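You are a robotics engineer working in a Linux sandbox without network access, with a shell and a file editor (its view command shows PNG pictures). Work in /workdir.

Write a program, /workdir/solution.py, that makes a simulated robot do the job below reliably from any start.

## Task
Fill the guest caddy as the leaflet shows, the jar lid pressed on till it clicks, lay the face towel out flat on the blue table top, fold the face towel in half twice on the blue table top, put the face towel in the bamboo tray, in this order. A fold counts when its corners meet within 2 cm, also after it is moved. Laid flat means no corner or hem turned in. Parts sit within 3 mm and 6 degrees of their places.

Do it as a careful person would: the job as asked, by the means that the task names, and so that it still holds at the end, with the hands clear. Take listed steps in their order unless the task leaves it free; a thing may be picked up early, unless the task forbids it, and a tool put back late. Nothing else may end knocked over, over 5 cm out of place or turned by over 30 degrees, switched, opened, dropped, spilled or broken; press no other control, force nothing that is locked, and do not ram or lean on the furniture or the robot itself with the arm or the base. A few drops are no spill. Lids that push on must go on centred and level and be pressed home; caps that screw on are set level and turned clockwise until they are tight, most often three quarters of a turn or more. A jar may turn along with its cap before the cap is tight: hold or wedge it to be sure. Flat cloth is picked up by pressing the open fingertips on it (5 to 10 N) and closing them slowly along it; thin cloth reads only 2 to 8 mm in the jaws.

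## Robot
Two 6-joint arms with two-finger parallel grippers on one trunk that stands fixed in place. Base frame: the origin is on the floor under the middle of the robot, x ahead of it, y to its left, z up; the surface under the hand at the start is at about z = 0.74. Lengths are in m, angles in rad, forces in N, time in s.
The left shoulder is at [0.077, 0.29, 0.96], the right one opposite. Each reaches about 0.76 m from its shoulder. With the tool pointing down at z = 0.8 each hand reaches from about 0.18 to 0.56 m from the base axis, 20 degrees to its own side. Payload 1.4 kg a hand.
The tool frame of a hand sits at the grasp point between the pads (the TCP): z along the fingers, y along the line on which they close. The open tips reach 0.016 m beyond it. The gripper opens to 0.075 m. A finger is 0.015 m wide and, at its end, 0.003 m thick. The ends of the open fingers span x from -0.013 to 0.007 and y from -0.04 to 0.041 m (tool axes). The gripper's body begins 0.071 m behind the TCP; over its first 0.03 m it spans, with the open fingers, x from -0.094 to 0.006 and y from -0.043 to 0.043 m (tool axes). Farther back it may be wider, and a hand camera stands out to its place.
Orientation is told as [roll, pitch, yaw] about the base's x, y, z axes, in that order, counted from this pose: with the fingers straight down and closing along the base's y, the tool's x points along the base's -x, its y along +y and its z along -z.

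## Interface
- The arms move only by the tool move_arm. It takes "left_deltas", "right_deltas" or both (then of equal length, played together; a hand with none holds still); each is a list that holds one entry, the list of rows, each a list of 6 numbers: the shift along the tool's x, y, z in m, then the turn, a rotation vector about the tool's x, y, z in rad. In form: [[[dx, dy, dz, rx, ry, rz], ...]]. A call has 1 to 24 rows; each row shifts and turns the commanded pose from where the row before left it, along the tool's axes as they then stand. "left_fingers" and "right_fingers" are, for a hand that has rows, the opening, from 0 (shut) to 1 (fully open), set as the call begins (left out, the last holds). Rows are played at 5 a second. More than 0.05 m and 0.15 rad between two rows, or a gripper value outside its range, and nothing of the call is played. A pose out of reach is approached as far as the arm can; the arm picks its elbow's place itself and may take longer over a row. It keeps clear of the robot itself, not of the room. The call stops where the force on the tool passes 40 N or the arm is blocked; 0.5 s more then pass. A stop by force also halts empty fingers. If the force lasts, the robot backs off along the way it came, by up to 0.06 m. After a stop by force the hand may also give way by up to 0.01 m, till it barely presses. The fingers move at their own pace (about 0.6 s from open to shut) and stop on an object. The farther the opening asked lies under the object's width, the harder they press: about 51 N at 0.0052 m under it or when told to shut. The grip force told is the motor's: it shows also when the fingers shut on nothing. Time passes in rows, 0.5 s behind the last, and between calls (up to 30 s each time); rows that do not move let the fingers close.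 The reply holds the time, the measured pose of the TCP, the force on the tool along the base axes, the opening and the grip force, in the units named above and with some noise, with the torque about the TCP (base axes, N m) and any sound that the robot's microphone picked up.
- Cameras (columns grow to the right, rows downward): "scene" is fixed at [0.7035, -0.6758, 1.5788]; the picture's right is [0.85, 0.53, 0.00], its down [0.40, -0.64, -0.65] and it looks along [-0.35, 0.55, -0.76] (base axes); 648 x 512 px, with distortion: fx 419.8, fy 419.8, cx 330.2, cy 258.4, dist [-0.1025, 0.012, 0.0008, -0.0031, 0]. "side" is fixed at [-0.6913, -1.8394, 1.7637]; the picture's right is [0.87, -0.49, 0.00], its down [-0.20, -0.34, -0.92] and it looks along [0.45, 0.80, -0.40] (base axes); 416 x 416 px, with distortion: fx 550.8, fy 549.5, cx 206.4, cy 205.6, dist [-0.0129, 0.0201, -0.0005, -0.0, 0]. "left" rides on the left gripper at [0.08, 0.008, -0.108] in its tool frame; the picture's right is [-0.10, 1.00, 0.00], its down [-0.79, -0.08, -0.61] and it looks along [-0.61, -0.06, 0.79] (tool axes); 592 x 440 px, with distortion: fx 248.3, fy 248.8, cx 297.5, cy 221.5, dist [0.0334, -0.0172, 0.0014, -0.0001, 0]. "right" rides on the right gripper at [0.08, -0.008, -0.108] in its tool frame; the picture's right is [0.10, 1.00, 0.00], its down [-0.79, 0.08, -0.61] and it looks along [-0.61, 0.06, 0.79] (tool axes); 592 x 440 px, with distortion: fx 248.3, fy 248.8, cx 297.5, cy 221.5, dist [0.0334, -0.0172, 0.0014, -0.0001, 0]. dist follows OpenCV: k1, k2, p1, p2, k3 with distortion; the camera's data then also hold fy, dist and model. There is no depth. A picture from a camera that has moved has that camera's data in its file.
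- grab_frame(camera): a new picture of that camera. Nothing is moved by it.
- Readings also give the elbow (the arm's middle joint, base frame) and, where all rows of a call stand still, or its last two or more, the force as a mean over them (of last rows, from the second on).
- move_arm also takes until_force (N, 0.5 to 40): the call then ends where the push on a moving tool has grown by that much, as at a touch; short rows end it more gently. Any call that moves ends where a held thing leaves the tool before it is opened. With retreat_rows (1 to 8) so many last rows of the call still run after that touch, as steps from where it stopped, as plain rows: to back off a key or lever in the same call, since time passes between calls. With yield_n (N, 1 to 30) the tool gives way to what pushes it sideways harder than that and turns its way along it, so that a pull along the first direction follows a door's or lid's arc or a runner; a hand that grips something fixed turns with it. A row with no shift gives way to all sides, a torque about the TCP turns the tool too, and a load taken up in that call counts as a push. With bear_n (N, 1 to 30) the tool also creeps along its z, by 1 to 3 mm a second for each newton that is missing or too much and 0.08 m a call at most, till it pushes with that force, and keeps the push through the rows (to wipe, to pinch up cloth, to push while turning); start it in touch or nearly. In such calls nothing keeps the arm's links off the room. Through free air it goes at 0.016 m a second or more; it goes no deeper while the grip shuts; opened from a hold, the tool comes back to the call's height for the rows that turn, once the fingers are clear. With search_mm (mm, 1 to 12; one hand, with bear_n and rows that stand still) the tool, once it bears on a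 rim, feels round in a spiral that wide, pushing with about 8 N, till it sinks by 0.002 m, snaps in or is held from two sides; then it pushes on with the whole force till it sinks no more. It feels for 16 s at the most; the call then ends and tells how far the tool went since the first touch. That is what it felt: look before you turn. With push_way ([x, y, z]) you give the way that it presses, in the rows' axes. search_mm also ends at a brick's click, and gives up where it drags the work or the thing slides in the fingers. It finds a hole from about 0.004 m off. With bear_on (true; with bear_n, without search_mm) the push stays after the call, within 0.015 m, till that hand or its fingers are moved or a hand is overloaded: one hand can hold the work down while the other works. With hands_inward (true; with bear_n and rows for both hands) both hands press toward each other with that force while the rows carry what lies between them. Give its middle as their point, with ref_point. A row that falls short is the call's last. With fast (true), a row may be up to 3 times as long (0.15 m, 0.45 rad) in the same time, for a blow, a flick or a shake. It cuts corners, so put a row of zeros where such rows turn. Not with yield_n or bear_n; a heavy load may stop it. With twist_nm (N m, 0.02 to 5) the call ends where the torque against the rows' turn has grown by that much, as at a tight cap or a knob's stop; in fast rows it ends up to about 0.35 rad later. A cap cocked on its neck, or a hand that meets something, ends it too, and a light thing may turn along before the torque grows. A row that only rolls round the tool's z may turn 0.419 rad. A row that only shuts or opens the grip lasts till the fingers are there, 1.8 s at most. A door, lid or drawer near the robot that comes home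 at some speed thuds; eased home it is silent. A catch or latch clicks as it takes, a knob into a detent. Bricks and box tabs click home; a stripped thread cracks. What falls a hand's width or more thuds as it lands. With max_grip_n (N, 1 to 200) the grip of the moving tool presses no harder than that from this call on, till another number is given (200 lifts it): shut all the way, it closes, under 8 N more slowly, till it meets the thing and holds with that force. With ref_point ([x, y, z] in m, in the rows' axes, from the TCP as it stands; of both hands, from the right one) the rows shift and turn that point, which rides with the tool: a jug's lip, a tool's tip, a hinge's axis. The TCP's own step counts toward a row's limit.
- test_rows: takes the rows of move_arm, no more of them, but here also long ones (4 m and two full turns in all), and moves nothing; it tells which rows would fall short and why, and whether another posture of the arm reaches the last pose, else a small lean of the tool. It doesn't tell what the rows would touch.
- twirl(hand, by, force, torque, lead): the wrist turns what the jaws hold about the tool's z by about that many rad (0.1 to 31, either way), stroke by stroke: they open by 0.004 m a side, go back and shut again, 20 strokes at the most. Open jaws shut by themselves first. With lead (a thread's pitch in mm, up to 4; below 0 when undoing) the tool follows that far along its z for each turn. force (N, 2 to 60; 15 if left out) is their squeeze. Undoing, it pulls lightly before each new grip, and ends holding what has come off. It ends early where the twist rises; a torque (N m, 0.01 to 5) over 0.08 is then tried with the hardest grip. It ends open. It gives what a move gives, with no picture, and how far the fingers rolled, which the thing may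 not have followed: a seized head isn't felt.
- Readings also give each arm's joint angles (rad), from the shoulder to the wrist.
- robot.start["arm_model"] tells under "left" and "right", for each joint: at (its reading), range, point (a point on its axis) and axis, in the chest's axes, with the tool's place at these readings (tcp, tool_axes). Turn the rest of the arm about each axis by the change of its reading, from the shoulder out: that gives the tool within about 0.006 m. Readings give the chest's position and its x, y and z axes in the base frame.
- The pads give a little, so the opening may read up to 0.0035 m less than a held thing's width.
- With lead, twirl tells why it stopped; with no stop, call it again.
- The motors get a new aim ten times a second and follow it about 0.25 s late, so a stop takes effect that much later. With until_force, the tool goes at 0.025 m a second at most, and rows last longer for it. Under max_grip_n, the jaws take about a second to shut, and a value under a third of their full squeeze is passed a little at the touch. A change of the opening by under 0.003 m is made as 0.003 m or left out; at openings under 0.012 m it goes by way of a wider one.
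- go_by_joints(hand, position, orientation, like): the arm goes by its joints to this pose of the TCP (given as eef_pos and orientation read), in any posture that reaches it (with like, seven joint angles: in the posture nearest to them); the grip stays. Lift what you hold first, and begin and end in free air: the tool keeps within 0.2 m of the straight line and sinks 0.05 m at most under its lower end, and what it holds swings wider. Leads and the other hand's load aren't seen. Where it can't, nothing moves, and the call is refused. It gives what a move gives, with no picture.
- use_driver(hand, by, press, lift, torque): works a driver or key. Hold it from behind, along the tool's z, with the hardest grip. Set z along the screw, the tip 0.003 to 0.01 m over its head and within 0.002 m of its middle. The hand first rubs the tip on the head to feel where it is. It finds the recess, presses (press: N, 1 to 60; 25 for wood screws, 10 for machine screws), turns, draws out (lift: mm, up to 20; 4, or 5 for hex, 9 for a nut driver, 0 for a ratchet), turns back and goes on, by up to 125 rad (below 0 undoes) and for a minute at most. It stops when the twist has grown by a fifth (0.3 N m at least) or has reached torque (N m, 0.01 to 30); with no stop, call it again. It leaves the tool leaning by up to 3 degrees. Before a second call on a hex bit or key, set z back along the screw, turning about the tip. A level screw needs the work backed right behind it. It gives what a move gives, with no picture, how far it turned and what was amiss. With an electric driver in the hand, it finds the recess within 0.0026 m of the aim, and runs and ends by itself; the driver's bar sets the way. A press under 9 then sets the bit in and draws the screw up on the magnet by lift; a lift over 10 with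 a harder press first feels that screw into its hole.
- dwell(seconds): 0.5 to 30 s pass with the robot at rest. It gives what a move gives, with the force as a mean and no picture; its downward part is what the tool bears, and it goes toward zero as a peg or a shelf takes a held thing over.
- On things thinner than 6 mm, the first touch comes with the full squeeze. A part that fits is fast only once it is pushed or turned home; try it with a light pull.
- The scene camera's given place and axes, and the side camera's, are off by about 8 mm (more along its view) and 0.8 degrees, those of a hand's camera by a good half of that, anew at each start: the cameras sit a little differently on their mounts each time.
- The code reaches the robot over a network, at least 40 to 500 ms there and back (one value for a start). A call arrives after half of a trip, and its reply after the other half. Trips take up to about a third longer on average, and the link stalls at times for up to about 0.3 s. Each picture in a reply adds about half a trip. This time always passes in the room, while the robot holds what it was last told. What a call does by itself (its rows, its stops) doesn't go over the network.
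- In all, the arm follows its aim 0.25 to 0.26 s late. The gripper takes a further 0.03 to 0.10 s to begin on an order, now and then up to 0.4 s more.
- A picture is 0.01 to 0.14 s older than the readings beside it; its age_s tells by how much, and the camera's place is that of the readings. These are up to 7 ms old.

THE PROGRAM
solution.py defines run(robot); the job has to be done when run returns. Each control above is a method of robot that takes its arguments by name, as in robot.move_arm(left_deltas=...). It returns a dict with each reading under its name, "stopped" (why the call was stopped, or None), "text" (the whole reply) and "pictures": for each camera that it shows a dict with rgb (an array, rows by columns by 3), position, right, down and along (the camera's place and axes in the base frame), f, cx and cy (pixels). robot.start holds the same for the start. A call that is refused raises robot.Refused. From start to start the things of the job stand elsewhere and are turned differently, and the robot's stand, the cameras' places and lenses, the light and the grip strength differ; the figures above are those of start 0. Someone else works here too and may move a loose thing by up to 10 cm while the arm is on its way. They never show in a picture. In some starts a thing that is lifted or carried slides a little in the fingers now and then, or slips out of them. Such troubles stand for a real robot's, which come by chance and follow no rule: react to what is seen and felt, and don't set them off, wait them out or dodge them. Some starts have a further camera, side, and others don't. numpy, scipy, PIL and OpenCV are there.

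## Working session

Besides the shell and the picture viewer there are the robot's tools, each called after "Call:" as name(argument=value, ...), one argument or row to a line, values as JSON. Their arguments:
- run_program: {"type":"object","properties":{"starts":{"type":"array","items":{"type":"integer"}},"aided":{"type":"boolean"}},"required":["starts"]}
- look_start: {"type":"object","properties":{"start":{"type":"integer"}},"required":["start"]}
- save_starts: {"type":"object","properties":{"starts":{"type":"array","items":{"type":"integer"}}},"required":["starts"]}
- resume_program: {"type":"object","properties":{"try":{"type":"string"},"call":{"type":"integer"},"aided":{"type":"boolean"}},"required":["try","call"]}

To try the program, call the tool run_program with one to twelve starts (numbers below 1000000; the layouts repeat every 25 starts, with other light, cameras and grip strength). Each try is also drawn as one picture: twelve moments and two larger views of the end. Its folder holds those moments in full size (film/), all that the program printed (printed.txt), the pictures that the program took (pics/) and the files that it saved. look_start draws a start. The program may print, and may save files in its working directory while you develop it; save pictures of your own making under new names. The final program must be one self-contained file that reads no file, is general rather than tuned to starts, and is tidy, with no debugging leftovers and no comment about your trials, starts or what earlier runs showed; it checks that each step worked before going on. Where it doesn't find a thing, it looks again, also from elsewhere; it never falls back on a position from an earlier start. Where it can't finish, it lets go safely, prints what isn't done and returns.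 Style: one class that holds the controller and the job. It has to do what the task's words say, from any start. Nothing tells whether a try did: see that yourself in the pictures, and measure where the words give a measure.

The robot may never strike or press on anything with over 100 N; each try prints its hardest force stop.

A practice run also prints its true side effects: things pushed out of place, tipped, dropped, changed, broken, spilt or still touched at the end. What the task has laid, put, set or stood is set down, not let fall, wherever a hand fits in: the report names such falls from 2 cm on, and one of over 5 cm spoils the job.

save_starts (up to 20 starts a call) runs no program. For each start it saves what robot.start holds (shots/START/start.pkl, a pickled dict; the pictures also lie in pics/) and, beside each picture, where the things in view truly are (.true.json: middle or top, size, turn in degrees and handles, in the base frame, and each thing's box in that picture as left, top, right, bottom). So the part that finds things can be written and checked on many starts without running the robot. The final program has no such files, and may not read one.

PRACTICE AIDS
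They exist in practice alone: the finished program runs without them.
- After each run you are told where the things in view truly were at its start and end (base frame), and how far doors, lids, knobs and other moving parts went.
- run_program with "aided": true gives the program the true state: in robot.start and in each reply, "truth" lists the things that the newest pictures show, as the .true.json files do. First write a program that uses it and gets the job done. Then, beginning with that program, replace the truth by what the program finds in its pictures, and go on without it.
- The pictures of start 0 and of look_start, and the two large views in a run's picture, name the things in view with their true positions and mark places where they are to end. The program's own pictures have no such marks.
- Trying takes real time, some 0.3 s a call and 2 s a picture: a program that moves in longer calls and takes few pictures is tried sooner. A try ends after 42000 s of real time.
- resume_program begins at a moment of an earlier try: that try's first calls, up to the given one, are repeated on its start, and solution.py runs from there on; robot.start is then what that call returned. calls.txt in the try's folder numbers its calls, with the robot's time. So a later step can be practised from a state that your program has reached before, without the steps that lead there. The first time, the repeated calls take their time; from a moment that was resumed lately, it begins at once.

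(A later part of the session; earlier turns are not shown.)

```bash
cd /workdir; cat src/35_cloth.py; cat dev/build.sh dev/spy.py dev/xw.py dev/x20.py dev/x21.py dev/harness.py
```

```text
# ---------------------------------------------------------------------------- cloth

TOWEL = 0.295           # length of a hem
CLOTH = TABLE + 0.004   # level of a single layer
LAYER = 0.006           # how much each layer adds where the cloth lies loosely
PINCH = 0.042           # opening of the fingers as they come down on cloth
INSET = 0.017           # how far inside a corner they come down
BITE = 0.017            # how much cloth the inner finger draws in as they shut across an edge
DRAG = 0.06             # how far the towel is dragged as it is laid, which unrolls its far hem
SQUEEZED = {1: 0.0018, 2: 0.0031, 4: 0.0065}   # least opening of jaws that hold so many layers
# Turns of a hand from the way that leads into a corner, each with its cost.  The fingers shut
# square to a hem, since on the slant the weave gives; best across the hem that is lifted.
TWISTS = {-0.8: 0.0, 2.35: 0.1, 0.8: 1.2, -2.35: 1.3}
# After no, one and two folds: the towel's sides, by how much they may be too short and too long,
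# and how far its outline may stray from them.
FOLDED = [((TOWEL, TOWEL), 0.012, 0.03, 0.012), ((TOWEL, 0.147), 0.015, 0.02, 0.016),
          ((0.15, 0.15), 0.02, 0.025, 0.02)]
PLAN = np.moveaxis(np.mgrid[0.08:0.9:0.001, -0.7:0.5:0.001], 0, -1)


def plan_map(views, images, z):
    """The views' images laid on the level z and blended, and where any view shows that level."""
    coarse = np.dstack([PLAN[2::5, 2::5], np.full_like(PLAN[2::5, 2::5, 0], z)])
    total, weight = np.zeros((2,) + PLAN.shape[:2], np.float32)
    for view, image in zip(views, images):
        pixels, far = (cv2.resize(values.astype(np.float32), PLAN.shape[1::-1])
                       for values in (project(view, coarse), norm(coarse - view.place)))
        shown = 1 - cv2.dilate(view.own, np.ones((7, 7), np.uint8)).astype(np.float32)
        shown[:2] = shown[-2:] = shown[:, :2] = shown[:, -2:] = 0.0
        trust = sample(shown, pixels) / far ** 8
        total += trust * sample(image.astype(np.float32), pixels)
        weight += trust
    return total / np.maximum(weight, 1e-6), weight > 0


def straight_edge(before, after):
    """The ends of the longest straight line at which one map gives way to the other along x."""
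    change = cv2.blur(np.roll(before, 5, 0) * np.roll(after, -5, 0), (3, 5))[:, ::4]
    points = PLAN[:, ::4][(change > 0.4) & (change == maximum_filter1d(change, 15, 0))]
    best = points[:0]
    for yaw in np.arange(-0.6, 0.6, 0.01):
        across = points @ yawed(yaw)[:2, 0]
        counts, limits = np.histogram(across, np.arange(-0.3, 1.2, 0.004))
        mine = points[np.abs(across - limits[np.argmax(counts[1:] + counts[:-1]) + 1]) < 0.005]
        best = max(best, mine, key=len)
    if len(best) < 25:
        return None
    middle, way = line_through(best[np.argsort(best[:, 1])])
    return middle + np.percentile((best - middle) @ way, [2, 98])[:, None] * way


def cloth_outline(views, z=CLOTH):
    """The towel's outline on the table, anticlockwise and a point a millimetre, or None.

    It holds what all views agree on, which leaves out cloth that only stands in the line of
    sight.  seen tells for each point whether the views show what lies beyond it.
    """
    share, known = np.ones(PLAN.shape[:2], np.float32), np.zeros(PLAN.shape[:2], bool)
    for view in views:
        near = cv2.dilate(colour_mask(view, ["towel"]), np.ones((5, 5), np.uint8)) > 0.5
        yellow, shown = plan_map([view], [np.clip(-view.blue / 0.9, 0, 1) * near], z)
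        share, known = np.where(shown, np.minimum(share, yellow), share), known | shown
    mask = cv2.GaussianBlur(share * known, (0, 0), 1.0) > 0.5
    mask = cv2.morphologyEx(mask.astype(np.uint8), cv2.MORPH_OPEN, np.ones((3, 3), np.uint8))
    contours = cv2.findContours(mask, cv2.RETR_EXTERNAL, cv2.CHAIN_APPROX_NONE)[0]
    contour = max(contours, key=cv2.contourArea, default=None)
    if contour is None or cv2.contourArea(contour) < 1500:
        return None
    points = PLAN[0, 0] + 0.001 * gaussian_filter1d(contour[:, 0, ::-1].astype(float), 1.5, axis=0,
                                                    mode="wrap")
    area = cv2.contourArea(points.astype(np.float32), oriented=True)
    points = resampled(points if area > 0 else points[::-1], 0.001)[0]
    known = cv2.erode(known.astype(np.uint8), np.ones((9, 9), np.uint8))
    i, j = np.round((points - PLAN[0, 0]) / 0.001).astype(int).T
    return Record(points=points, seen=known[i, j] > 0, area=abs(area), middle=points.mean(0))


def line_through(points):
    """A point on the line that fits the points best, and its way from the first to the last."""
    middle = points.mean(0)
    way = np.linalg.svd(points - middle, full_matrices=False)[2][0]
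    return middle, way * np.sign(way @ (points[-1] - points[0]))


def crossing(line, other):
    (p, way), (q, other_way) = line, other
    normal = turned_left(other_way)
    return p + way * ((q - p) @ normal) / (way @ normal)


def bends(cloth, arm=18):
    """How far the outline turns to the left at each point, judged over arm millimetres."""
    ahead = np.roll(cloth.points, -arm, 0) - cloth.points
    behind = cloth.points - np.roll(cloth.points, arm, 0)
    return np.arctan2((turned_left(behind) * ahead).sum(1), (behind * ahead).sum(1))


def cloth_corners(cloth):
    """The outline's sharp corners in their order, each with the way that leads into the cloth
    and a doubt that it is a true corner which lies flat and alone."""
    turn, wide, corners = bends(cloth), bends(cloth, 45), []
    for i in np.flatnonzero((turn > 0.7) & (turn == maximum_filter1d(turn, 31, mode="wrap"))):
        around = np.arange(i - 30, i + 31) % len(turn)
        if cloth.seen[around[18:-18]].all():
            points = cloth.points[around]
            inward = unit(unit(points[0] - points[30]) + unit(points[-1] - points[30]))
            doubt = 2 * max(0.0, 1.2 - turn[i], turn[i] - 2.0) + 2 * max(0.0, 1.3 - wide[i])
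            corners.append(Record(index=i, xy=points[30], inward=inward, doubt=doubt, turn=turn[i]))
    return corners


def hems(cloth):
    """Pairs of corners that may be the ends of a hem, in the outline's order, the likeliest first."""
    corners, turn, found = cloth_corners(cloth), bends(cloth), []
    for a, b in permutations(corners, 2):
        between = np.arange(a.index, a.index + (b.index - a.index) % len(turn)) % len(turn)
        inner, short = turn[between[20:-20]], TOWEL - 0.001 * len(between)
        if abs(short) < 0.07:
            doubt = (a.doubt + b.doubt + abs(short) / 0.025
                     + 2 * max(0.0, inner.max() - 0.6) + 3 * max(0.0, -inner.min() - 0.3))
            found.append(Record(ends=(a, b), doubt=doubt))
    return sorted(found, key=lambda hem: hem.doubt)


def near_corner(view, corner):
    """A sharp corner of a single layer, as a near view shows it."""
    cloth = cloth_outline([view])
    if cloth is not None:
        misfit, xy = min(((norm(c.xy - corner.xy) + 0.015 * (c.doubt + norm(c.inward - corner.inward)),
                           tuple(c.xy)) for c in cloth_corners(cloth)), default=(np.inf, None))
        if misfit < 0.055:
            return np.array(xy)
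        if norm(cloth.points - corner.xy).min() < 0.012:
            return corner.xy
    raise Trouble("the towel is not where it was seen")


def square_corner(view, corner, z=CLOTH):
    """Where the outermost edges of all layers would meet at a corner, as a near view shows it."""
    cloth, xy = cloth_outline([view], z), corner.xy
    sides = unit(corner.inward + np.outer([1.0, -1.0], turned_left(corner.inward)))
    for window in (0.08, 0.06, 0.05):
        local = np.empty((0, 2)) if cloth is None else (cloth.points[cloth.seen] - xy) @ sides.T
        local = local[(np.abs(local) < window).all(1)]
        if len(local) < 50:
            raise Trouble("the towel is not where it was seen")
        xy = xy + np.percentile(local, 8, axis=0) @ sides
    return xy


def quadrangle(cloth):
    """The four straight sides that fit the outline: their corners in order, and for each corner
    how far the cloth stays away from it; misfit is how far the outline strays from the sides."""
    points = cloth.points
    corners = cv2.boxPoints(cv2.minAreaRect((points * 1000).astype(np.float32))) / 1000.0
    corners = corners[np.argsort([heading(corner - cloth.middle) for corner in corners])]
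    for _ in range(3):
        ways = np.roll(corners, -1, 0) - corners
        along = ((points[:, None] - corners) * ways).sum(-1) / norm(ways) ** 2
        off = np.abs(((points[:, None] - corners) * turned_left(unit(ways))).sum(-1))
        sides = []
        for i in range(4):
            mine = (off.argmin(1) == i) & (np.abs(along[:, i] - 0.5) < 0.42) & cloth.seen
            if mine.sum() < 30:
                return None
            sides.append(line_through(points[mine]))
        corners = np.array([crossing(sides[i - 1], sides[i]) for i in range(4)])
    corners = np.roll(corners, -np.argmin(corners @ [1.0, -1.0]), 0)
    return Record(corners=corners, sides=norm(np.roll(corners, -1, 0) - corners),
                  missing=norm(points[:, None] - corners).min(0),
                  misfit=off.min(1)[cloth.seen].max())


def corners_of(points):
    """The corners of a rectangle, each with the way that halves its angle."""
    inward = unit(unit(np.roll(points, 1, 0) - points) + unit(np.roll(points, -1, 0) - points))
    return [Record(xy=xy, inward=way, turn=np.pi / 2) for xy, way in zip(points, inward)]


def neat_corners(cloth, folds, slack=0.0):
    """The corners, from near left by way of near right, of a towel that lies flat or is neatly
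    folded so many times; else None."""
    shape, (sides, short, long, stray) = quadrangle(cloth), FOLDED[folds]
    if (shape is None or cloth.seen.mean() < 0.9 or shape.misfit > stray + slack
            or shape.missing.max() > 1.2 * stray + slack):
        return None
    extra = shape.sides - np.tile(sides, 2)
    return shape.corners if -short - slack < extra.min() and extra.max() < long + slack else None


def swung(first, last, shares):
    """The two ends of a hem on their way from one place to another, at shares of that way."""
    (a, b), (c, d), shares = np.array(first)[:, :2], np.array(last)[:, :2], np.array(shares)
    angles = heading(b - a) + shares * wrap(heading(d - c) - heading(b - a))
    lengths = norm(b - a) + shares * (norm(d - c) - norm(b - a))
    half = (lengths / 2 * np.array([np.cos(angles), np.sin(angles)])).T
    middles = (a + b + np.outer(shares, c + d - a - b)) / 2
    return middles - half, middles + half
#!/bin/bash
# usage: build.sh [experiment files...]; with none: the clean solution
cd /workdir
if [ $# -eq 0 ]; then cat src/*.py > solution.py; else cat src/*.py dev/harness.py "$@" > solution.py; fi
python -m py_compile solution.py && wc -l solution.py

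TRUE_NAME = dict(dish='soap dish', soap='guest soap', jar='balm jar', lid='jar lid', bottle='lotion bottle', mug='tooth mug', caddy='guest caddy', tray='bamboo tray')
def mm(v): return np.round(np.asarray(v) * 1000, 1).tolist()
def true_of(J, name):
    t = next((t for t in J.robot.truth or [] if t['name'] == TRUE_NAME[name] and 'centre' in t), None)
    return t and (np.array([*t['centre'][:2], t['foot_top_z'][0]]), np.radians(t['yaw'] + 90), t['tilt'])
def versus(J, name):
    t, th = true_of(J, name), J.things.get(name)
    if not t or not th: return f'{name} none'
    per = SHAPES[name].period
    return f"{name} {mm(th.p - t[0])}" + (' %.1fdeg' % np.degrees(wrap(heading(th.axes[:, 0]) - t[1], min(per, np.pi))) if per else '')
def in_seat(J, name):
    t, c = true_of(J, name), true_of(J, 'caddy')
    if not t or not c: return 'no truth'
    return f"T {mm((t[0] - c[0]) @ yawed(c[1]) - [0, SEATS[name][0], SEATS[name][1]])} yaw {np.degrees(wrap(t[1] - c[1], np.pi)):.0f} tilt {t[2]}"
def spy(name, say):
    if not hasattr(GuestCaddyJob, name): return
    f = getattr(GuestCaddyJob, name)
    def g(self, *a, **k):
        try: r = f(self, *a, **k)
        except Trouble as e:
            if not getattr(e, 'told', 0): log('TROUBLE in', name, e); e.told = 1
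            raise
        try: s = say(self, r, *a, **k)
        except Exception as e: s = 'spy error %r' % e
        if s is not None: log(name, s)
        return r
    setattr(GuestCaddyJob, name, g)
def short(r): return r and {k: np.round(v, 3).tolist() for k, v in vars(r).items() if isinstance(v, (float, int, np.floating))}
FIT = [None]
_fc = fit_closely
def fit_closely(*a, **k):
    FIT[:] = _fc(*a, **k), FIT[0]; return FIT[0]
SETTLE = [0, 0]
_settle = GuestCaddyJob.settle
def settle(J, h, pose, *a, **k):
    SETTLE[:] = _T[1], mm(J.pose(h)[0] - pose[0]); return _settle(J, h, pose, *a, **k)
GuestCaddyJob.settle = settle
def fitted(): return f'share {FIT[0].share:.2f} n {FIT[0].count}'
spy('find', lambda J, r, names, *a, **k: [versus(J, n) for n in J.things] + [J.table_front])
spy('see_part', lambda J, r, views, n, *a: f'{n} ' + ('%.2f z%.3f' % (J.things[n].score, J.things[n].p[2]) + ' LYING' * int(lies(J.things[n])) if r else 'NOT FOUND'))
spy('fit_part', lambda J, r, v, n, *a: f'{versus(J, n)} {fitted()} {v.landmarks}')
spy('plan_hold', lambda J, r, n, *a, **k: f'{n} {r and (HOLDS[n].grips + [HOLDS[n].righting]).index(r.grip)} {short(r)}' if inspect.stack()[2].function == 'approach' else None)
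spy('see_held', lambda J, r, v, n: f'{n} ' + ' '.join(f"{'*' * (norm(v.tcp + v.tool @ J.held[n].p - f.p) < 1e-6)}{f.share:.2f}/{f.count} {np.round(np.r_[f.twist[:3] @ v.tool, f.twist[3:] @ v.tool][[1, 3, 5]] * 1000).astype(int).tolist()}" for f in FIT[1::-1]) + f' {v.landmarks} E {mm((v.tcp + v.tool @ J.held[n].p - J.seat(n).p) @ J.seat(n).axes)} {in_seat(J, n)}')
spy('settle', lambda J, r, h, pose, *a, **k: f'tries {_T[1] - SETTLE[0]} err {mm(J.pose(h)[0] - pose[0])} from {SETTLE[1]} ' + ''.join(in_seat(J, n) for n in J.held) if len(J.seated) < 6 and 'dish' in J.things else None)
spy('grip', lambda J, r, o, *a, **k: [(J.reading[h + '_opening'], J.reading[h + '_finger_force']) for h in o] if len(J.seated) < 6 else None)
spy('go', lambda J, r, h, *p, **k: f"press {k['press']} err {mm(J.pose(h)[0] - p[-1][0])} F {J.force(h)} " + ''.join(in_seat(J, n) for n in J.held) if k.get('press') else None)
spy('goes_home', lambda J, r, n, *a: f'{n} {r}')
spy('set_down', lambda J, r, n, *a: f'{versus(J, n)}')
spy('leans', lambda J, r, v, n: f'{n} {r} {mm(FIT[0].twist)}')
spy('make_room', lambda J, r, n, *a: f'{n} {r}')
spy('move', lambda J, r, paths, *a, **k: ('carry ' + str([np.round(p * 1000).astype(int).tolist() for p, _ in paths['left']])) if J.held and inspect.stack()[2].function == 'travel' and len(paths['left']) > 1 else None)
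for _n in ('travel', 'pick', 'approach', 'stand_up', 'insert', 'free_hand'): spy(_n, lambda J, r, *a, **k: None)
spy('check_seated', lambda J, r, n: f'DONE {n} {in_seat(J, n)} est {mm((J.things[n].p - J.seat(n).p) @ J.seat(n).axes)} {versus(J, "caddy")}')
_free = GuestCaddyJob.free_hand
def free_hand(J):
    if J.held or getattr(J, 'last_free', None) == len(J.seated):
        J.robot.grab_frame(camera='scene'); log('SCENE', [(t['name'].split()[-1], mm(t['centre']), t['tilt']) for t in J.robot.truth or [] if t['name'] in TRUE_NAME.values() and 'centre' in t])
    J.last_free = len(J.seated)
    return _free(J)
GuestCaddyJob.free_hand = free_hand
STATES = {}
_look = GuestCaddyJob.look
def look(self, hand):
    STATES[_T[1] + 1] = pickle.dumps({k: v for k, v in vars(self).items() if k not in ('robot', 'arms') and k != 'reading'} | {'reading': {k: v for k, v in self.reading.items() if k not in ('pictures', 'text')}})
    pickle.dump(STATES, open('states.pkl', 'wb'))
    return _look(self, hand)
GuestCaddyJob.look = look

import os, re, functools, zlib
def im(v): return (np.asarray(v) * 1000).round().astype(int).tolist()
def jaws(J): return mm([J.reading[h + '_opening'] for h in HANDS])
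def tw(J):
    J.robot.grab_frame(camera='scene'); t = J.robot.thing('face towel')
    return None if t is None else np.array(t['own_corners'])
def rel(J, tag):
    c = tw(J)
    if c is None: return log(tag, 'no truth')
    d = norm(c[:, None, :2] - c[:, :2])
    log(tag, im(c), 'open', J.robot.thing('face towel')['lies_open'], 'near', im(np.sort(d, 1)[:, 1]), 'wide', im(d.max()), jaws(J), [im(J.tip(h)) for h in HANDS if J.tip(h)[2] < .795])
    return c
STEP = ['', 0]
def stage(name, tag):
    f = getattr(GuestCaddyJob, name)
    def g(J, *a, **k):
        STEP[:] = tag, 0
        if tag == 'lay': log('LAY', {h: (im(o.take.tip[:2]), o.take.attitude[:2].round(2).tolist(), o.put.attitude[:2].round(2).tolist()) for h, o in a[0].items()})
        else: log('STEP', tag, a[2:] if tag == 'tug' else '')
        try: return f(J, *a, **k)
        except Trouble as e: log('TROUBLE', tag, e); raise
        finally: rel(J, tag + '.end')
    setattr(GuestCaddyJob, name, g)
for n, t in dict(lay='lay', tug='tug', fold_once='f1', fold_again='f2', put_in_tray='tray', put_cloth_down='down').items(): stage(n, t)
def after(name, tags):
    f = getattr(GuestCaddyJob, name)
    def g(J, *a, **k):
        r = f(J, *a, **k); STEP[1] += 1
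        if STEP[0] in tags and inspect.stack()[1].function != 'let_slip': rel(J, '%s.%s%d' % (STEP[0], name[0], STEP[1]))
        return r
    setattr(GuestCaddyJob, name, g)
after('pinch', ('lay', 'f1', 'tug')); after('scoop', ('f2', 'tray')); after('carry', ('f2', 'tray'))
def _seen(J, cl, *a):
    q = quadrangle(cl); rel(J, 'look')
    return f"neat {[n for n in range(3) if neat_corners(cl, n) is not None]} seen {cl.seen.mean():.2f} area {cl.area:.4f} " + (f"{im(q.corners)} sides {im(q.sides)} missing {im(q.missing)} misfit {im(q.misfit)}" if q else '') + f" hems {[round(float(h.doubt), 1) for h in hems(cl)[:3]]}"
spy('see_towel', _seen)
def _logged(f):
    def g(v, c, *a, **k):
        r = f(v, c, *a, **k); log('near', v.hand, im(r), im(r - c.xy)); return r
    return g
near_corner = _logged(near_corner); square_corner = _logged(square_corner)
spy('ridge', lambda J, r, h, d: None)
_ridge = GuestCaddyJob.ridge
def ridge(J, h, d): log('RIDGE', h, im(d), jaws(J)); return _ridge(J, h, d)
GuestCaddyJob.ridge = ridge
LIMIT = [14]
_see = GuestCaddyJob.see_towel
def see_towel(J, *a):
    LIMIT[0] -= 1
    if LIMIT[0] < 0: raise SystemError('limit')
    return _see(J, *a)
GuestCaddyJob.see_towel = see_towel
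def start_number(robot):
    m = re.search(r'start(\d+)', os.getcwd()); log('cwd', os.getcwd())
    return int(m.group(1)) if m else zlib.crc32(repr(robot.start['left_joint angles']).encode() + repr(robot.start['right_eef_pos']).encode())
def vary(name, **k):
    log('VARIANT', name, k); setattr(GuestCaddyJob, name, functools.partialmethod(getattr(GuestCaddyJob, name), **k))
def towel_job(robot):
    J = GuestCaddyJob(robot)
    J.find(['caddy', 'tray'], HANDS)
    for n in SEATS:
        t = true_of(J, n)
        if t: J.things[n] = Record(p=t[0], axes=yawed(t[1]))
    return J
def main(robot):
    J = GuestCaddyJob(robot)
    J.do_job(); rel(J, 'END'); log('PARTS', [n + in_seat(J, n)[1:] for n in SEATS])
run = tapped(main)
GuestCaddyJob.do_towel = lambda J: log('LAG', mm(J.sag['left']), mm(J.lag['left']))


# ============================================================================ DEV HARNESS
import pickle, time, traceback, inspect
np.set_printoptions(precision=3, suppress=True, linewidth=200)
_LOG = open('log.txt', 'w')
_T = [0.0, 0]; EXTRA = {}
def log(*a):
    print('[%d %.0f]' % (_T[1], _T[0]), *a, file=_LOG, flush=True)
class Tap:
    def __init__(s, robot):
        s.r = robot; s.start = robot.start; s.Refused = robot.Refused; s.calls = []; s.truth = robot.start.get('truth')
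    def __getattr__(s, name):
        f = getattr(s.r, name)
        def call(**kw):
            t0 = time.process_time()
            r = f(**kw)
            _T[1] += 1; _T[0] = r.get('time_s', _T[0])
            if r.get('truth'): s.truth = r['truth']
            rr = dict(r)
            if r.get('pictures'):
                rr['pictures'] = {c: {**p, 'rgb': cv2.imencode('.png', np.ascontiguousarray(p['rgb']))[1]} for c, p in r['pictures'].items()}
            s.calls.append((name, kw, rr))
            if r.get('stopped'): log('STOP', r['stopped'])
            for line in r['text'].split('\n'):
                if 'heard' in line or 'first touch' in line or 'out of reach' in line: log('TEXT', line[:300])
            return r
        return call
    def thing(s, name):
        return next((t for t in s.truth or [] if t['name'] == name), None)
def tapped(main):
    def run(robot):
        tap = Tap(robot)
        try:
            main(tap)
        except Exception:
            log(traceback.format_exc()); print(traceback.format_exc()[-90:])
        pickle.dump(dict(start=robot.start, calls=tap.calls, **EXTRA), open('log.pkl', 'wb'))
    return run
```

```bash
cd /workdir; sed -i 's/    return thing.axes\[2, 2\] < 0.5/    return bool(thing.axes[2, 2] < 0.5)/' src/20_shapes.py; dev/build.sh dev/spy.py dev/xw.py dev/x21.py dev/x20.py; cd dev; cat t_plan3.py lib.py smoke.py lg.sh seq.sh; time python t_plan3.py 2>&1 | tail -40
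```

```text
2511 solution.py
from t_plan import *
import re
for s in [3,5,12,17,18,19,20,22]:
    J,T=true_job(s)
    v=make_view(load(s)['pictures']['scene']); v.own=np.zeros(v.rgb.shape[:2],np.uint8)
    rgb=cv2.blur(v.rgb,(3,3))+4; m=(np.log(rgb[...,2]/rgb[...,1])<-.8)&(rgb[...,0]>80)
    y,_=plan_map([v],[m],CLOTH); J.cloth=PLAN[::10,::10][y[::10,::10]>.35]; J.cloth=J.cloth[norm(J.cloth-T['face towel']['centre'][:2])<.16] if 'face towel' in T else J.cloth[:0]
    t0=time.time(); out=[]
    for n in SEATS:
        if n not in J.things: out.append(n+' ?'); J.things[n]=J.seat(n); J.seated.append(n); continue
        for a in range(3):
            if J.plan_hold(n,J.seat(n),ROOMY if a<2 else .001) is None:
                J.pick=lambda *a:None; J.set_down=lambda o,pl:(out.append('MOVE %s %s->%s'%(o,J.things[o].p[:2],pl.p[:2])),J.things.update({o:pl}))
                if not J.make_room(n,ROOMY if a<2 else .001): out.append('noroom'); break
        P=J.plan_hold(n,J.seat(n)); p=J.things[n].p
        out.append('%s NONE(%.2f,%.2f)'%(n,*p[:2]) if P is None else '%s%d %.2f %+.1f %+.1f %2.0f'%(n[:2],HOLDS[n].grips.index(P.grip),P.pitch,P.yaw,P.put_yaw,P.value*1000)); J.things[n]=J.seat(n); J.seated.append(n)
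    print(s,len(J.cloth),' | '.join(o for o in out if not re.search(' 1[0-4]$',o)),'%.0fs'%(time.time()-t0))
import glob,sys,pickle,json,os,time
sys.path.insert(0,'/workdir/dev')
open('/tmp/all.py','w').write(''.join(open(_f).read() for _f in sorted(glob.glob('/workdir/src/*.py'))))
exec(compile(open('/tmp/all.py').read(),'/tmp/all.py','exec'))
from cam import load, truth
from montage import montage
np.set_printoptions(precision=2,suppress=True,linewidth=200)
NAMES={'soap dish':'dish','guest soap':'soap','balm jar':'jar','jar lid':'lid','lotion bottle':'bottle','tooth mug':'mug','guest caddy':'caddy','bamboo tray':'tray','leaflet':'leaflet'}
def rpy(o): return Rotation.from_euler('xyz',o).as_matrix()@DOWN
def bgr(v): return np.ascontiguousarray(np.clip(v['rgb'] if isinstance(v,dict) else v.rgb,0,255).astype(np.uint8)[...,::-1])
def true_pose(t):
    return np.array([t['centre'][0],t['centre'][1],t['foot_top_z'][0]]),yawed(np.radians(t['yaw']+90))
def big(v,s=3): return cv2.resize(bgr(v),None,fx=s,fy=s,interpolation=cv2.INTER_CUBIC)
def dots(o,uv,s=3,col=(0,0,255),r=1):
    for a in np.reshape(uv,(-1,2)):
        if np.abs(a).max()<5000: cv2.circle(o,tuple(((a+0.5)*s-0.5).round().astype(int).tolist()),r,col,-1)

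def log(*a): print(*a)
def run_log(r):
    D=pickle.load(open(glob.glob(f'/workdir/runs/{r}/log.pkl')[0],'rb'))
    for n,kw,rr in D['calls']:
        for p in (rr.get('pictures') or {}).values(): p['rgb']=cv2.imdecode(p['rgb'],1)
    return D
class Fake:
    def __init__(s,start): s.start=start
    def grab_frame(s,camera): return s.r
    def dwell(s,seconds): return s.reading
def replay(r,upto=None):
    "yields (call number, job, view, reply) for each hand picture"
    D=run_log(r); rb=Fake(D['start']); J=GuestCaddyJob(rb)
    for i,(n,kw,rr) in enumerate(D['calls'][:upto]):
        if n=='grab_frame':
            if kw['camera'] in HANDS: rb.r=rr; yield i+1,J,J.look(kw['camera']),rr
        elif 'left_eef_pos' in rr: J.reading=rr
def top(views,c,half=0.25,z=0.744,s=1000):
    g=np.moveaxis(np.mgrid[c[0]+half:c[0]-half:-1/s,c[1]+half:c[1]-half:-1/s],0,-1)
    ims=[sample(v.rgb,project(v,np.dstack([g,np.full(g.shape[:2],z)]))) for v in views]
    o=np.ascontiguousarray(np.max(ims,0).astype(np.uint8)[...,::-1])
    return o,(lambda p:((np.array(c[:2])+half-np.array(p)[...,:2])*s)[...,::-1])
def towel_truth(rr): return next((t for t in rr.get('truth') or [] if t['name']=='face towel'),None)
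def draw_cloth(views,cl,t=None,half=0.22):
    o,px=top(views,cl.middle,half)
    dots(o,px(cl.points[cl.seen][::4]),1,(0,255,0),0); dots(o,px(cl.points[~cl.seen][::4]),1,(0,0,255),1)
    for c in cloth_corners(cl):
        cv2.line(o,tuple(px(c.xy).astype(int).tolist()),tuple(px(c.xy+.03*c.inward).astype(int).tolist()),(255,0,0),2); cv2.putText(o,'%.1f'%c.doubt,tuple((px(c.xy-.01*c.inward)+[-20,0]).astype(int).tolist()),0,.4,(120,0,0),1)
    H=hems(cl)[:2]
    for k,h in enumerate(H):
        a,b=[px(e.xy).astype(int) for e in h.ends]; cv2.line(o,tuple(a.tolist()),tuple(b.tolist()),(255,0,255),2-k); cv2.putText(o,'%.1f'%h.doubt,tuple(((a+b)//2).tolist()),0,.5,(0,0,0),2)
    if t:
        for i,c in enumerate(t['own_corners']): dots(o,px(c),1,(0,0,255),3); cv2.putText(o,str(i),tuple((px(c)+4).astype(int).tolist()),0,.5,(0,0,255),1)
    return o
def layout(s):
    T={}
    for k in (s%25+25,s%25):
        if k<40: T.update(truth(k))
    return T
class Replayer:
    "feeds a run's logged replies to the present code, whatever it asks; stops at the first call of another kind"
    Refused=RuntimeError
    def __init__(s,r): s.D=run_log(r); s.start=s.D['start']; s.i=0
def states(r):
    return pickle.load(open(f'/workdir/runs/{r}/states.pkl','rb'))
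def job_at(D,S,k):
    "the job as it was just before grab_frame call k, with a robot that returns that picture"
    J=GuestCaddyJob.__new__(GuestCaddyJob); vars(J).update(pickle.loads(S[k])); J.robot=Fake(D['start']); J.robot.r=D['calls'][k-1][2]; J.robot.reading=J.reading
    if 'arms' not in D: D['arms']=GuestCaddyJob(J.robot).arms
    J.arms=D['arms']; vars(J).setdefault('sag',dict.fromkeys(HANDS,np.zeros(6))); vars(J).setdefault('had_mishap',False); vars(J).setdefault('lag',dict.fromkeys(HANDS,LAG)); return J
def restore(r,call,D=None):
    D=D or run_log(r); J=job_at(D,states(r),call)
    return J,D['calls'][call-1][1]['camera'],J.robot.r
def overlay(J,v,s=2,crop=(0,300)):
    o=big(v,s)
    for n,t in J.things.items():
        if n in J.held: g=J.held[n]; t=Record(p=v.tcp+v.tool@g.p,axes=v.tool@g.axes)
        if overlap(v,n,v.dark.astype(np.float32),v.dark*0,t.p,t.axes)[1]<.05: continue
        pts=bright_edges(v,n,t.p,t.axes)[0] if len(SHAPES[n].edges) else outline(v,n,t.p,t.axes)[0]
        dots(o,project(v,pts),s,(0,0,255) if n in J.held else (255,0,0),1)
    return o[crop[0]*s:crop[1]*s]
import sys,os,pickle,cv2,numpy as np
D=pickle.load(open('/workdir/runs/%s/log.pkl'%(sys.argv[1] if len(sys.argv)>1 else '015_start1'),'rb'))
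os.makedirs('/tmp/smoke_start1',exist_ok=True); os.chdir('/tmp/smoke_start1')
for n,kw,rr in D['calls']:
    for p in (rr.get('pictures') or {}).values(): p['rgb']=cv2.imdecode(p['rgb'],1)
class R:
    Refused=RuntimeError; start=D['start']; i=0; n=0
    def __getattr__(s,name):
        def call(**kw):
            s.n+=1
            if s.n>int(sys.argv[2] if len(sys.argv)>2 else 45): raise SystemError('smoke done')
            j=next(j for j in range(s.i,len(D['calls'])) if D['calls'][j][0]==name and D['calls'][j][1].get('camera')==kw.get('camera'))
            if kw.get('camera')!='scene': s.i=j+1
            return D['calls'][j][2]
        return call
g={}; exec(compile(open('/workdir/solution.py').read(),'solution.py','exec'),g); g['run'](R())
print(os.popen('cut -c1-170 log.txt | grep -v "^  " | tail -12').read())
#!/bin/bash
# lg.sh RUN pattern width starts...
r=$1; pat=$2; w=$3; shift 3
for d in /workdir/runs/${r}_start*; do s=${d##*start}; if [ $# -gt 0 ] && [[ ! " $* " =~ " $s " ]]; then continue; fi; echo "== $s"; grep -E "$pat" $d/log.txt | sed 's/array//g; s/np.float64//g; s/, /,/g' | cut -c1-$w; done
#!/bin/bash
# seq.sh RUN: one line per start with the steps and how open the towel lay after each
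for d in /workdir/runs/${1}_start*; do echo -n "${d##*start}: "; grep -E '^\[[0-9]+ [0-9]+\] ([a-z0-9]+\.end|END|TROUBLE [a-z0-9]+ )' $d/log.txt | grep -v 'TROUBLE in' | sed -E 's/^\[([0-9]+) [0-9]+\] (f2|tray)\.end .*wide ([0-9]+).*/\2@\1(w\3)/; s/^\[([0-9]+) [0-9]+\] f1\.end .*near \[([0-9, ]+)\].*/f1@\1(\2)/; s/^\[([0-9]+) [0-9]+\] ([a-z0-9]+)\.end .*open ([0-9.]+) .*/\2@\1(\3)/; s/^\[[0-9 ]+\] TROUBLE.*/!/; s/^\[[0-9 ]+\] END.*wide ([0-9]+).*/END(w\1)/; s/, /,/g' | tr '\n' ' '; echo; done
3 294 MOVE jar [0.32 0.35]->[0.31 0.16] | so1 -0.20 +0.2 +1.6  7 24s
5 281 di2 0.45 -0.1 +0.0  7 | MOVE mug [0.5  0.47]->[0.4  0.41] | MOVE soap [0.59 0.51]->[0.46 0.35] | so0 0.30 -0.0 +0.0  1 42s
12 282 MOVE mug [0.35 0.34]->[0.28 0.16] | so1 -0.20 +0.8 +1.6  7 23s
17 251 MOVE bottle [0.28 0.31]->[0.28 0.15] | li0 -0.60 +0.1 +1.1  9 23s
18 265 di2 -0.20 -0.7 -0.0  8 | MOVE jar [0.3  0.18]->[0.28 0.07] | so1 -0.60 +0.1 +1.6  4 23s
19 250 di0 0.45 -0.6 -0.0  6 | MOVE bottle [ 0.43 -0.08]->[ 0.37 -0.16] 26s
20 262 MOVE jar [0.3  0.27]->[0.31 0.05] 20s
22 249 MOVE jar [0.47 0.23]->[0.37 0.16] 39s
real	3m39.504s
user	3m37.565s
sys	0m0.206s
```

```bash
cd /workdir; timeout 500 python dev/smoke.py 050_start2 60 2>&1 | tail -15; awk 'length>104' src/*.py | wc -l
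```

```text
['calls'][j][0]==name and D['calls'][j][1].get('camera')==kw.get('camera'))
StopIteration

[12 16] see_part dish 0.87 z0.740
[12 16] see_part soap 0.92 z0.740
[12 16] see_part jar 0.87 z0.740
[12 16] see_part lid 0.83 z0.740
[12 16] see_part bottle 0.72 z0.740
[12 16] see_part mug 0.83 z0.740
[12 16] find ['caddy [-3.7, 0.8, 0.0] 0.4deg', 'tray [-3.4, 0.8, 0.0] 0.2deg', 'dish [-1.8, 0.9, 0.0] 1.3deg', 'soap [-3.6, -0.1, 0.0] 1.4deg', 'jar [-2.4, 0.4, 0.0]', 'l
[13 23] plan_hold dish 0 {'yaw': 1.053, 'pitch': 0.15, 'put_yaw': 0.008, 'put_pitch': 0.15, 'value': 0.012}
[15 24] Traceback (most recent call last):
StopIteration


12
```

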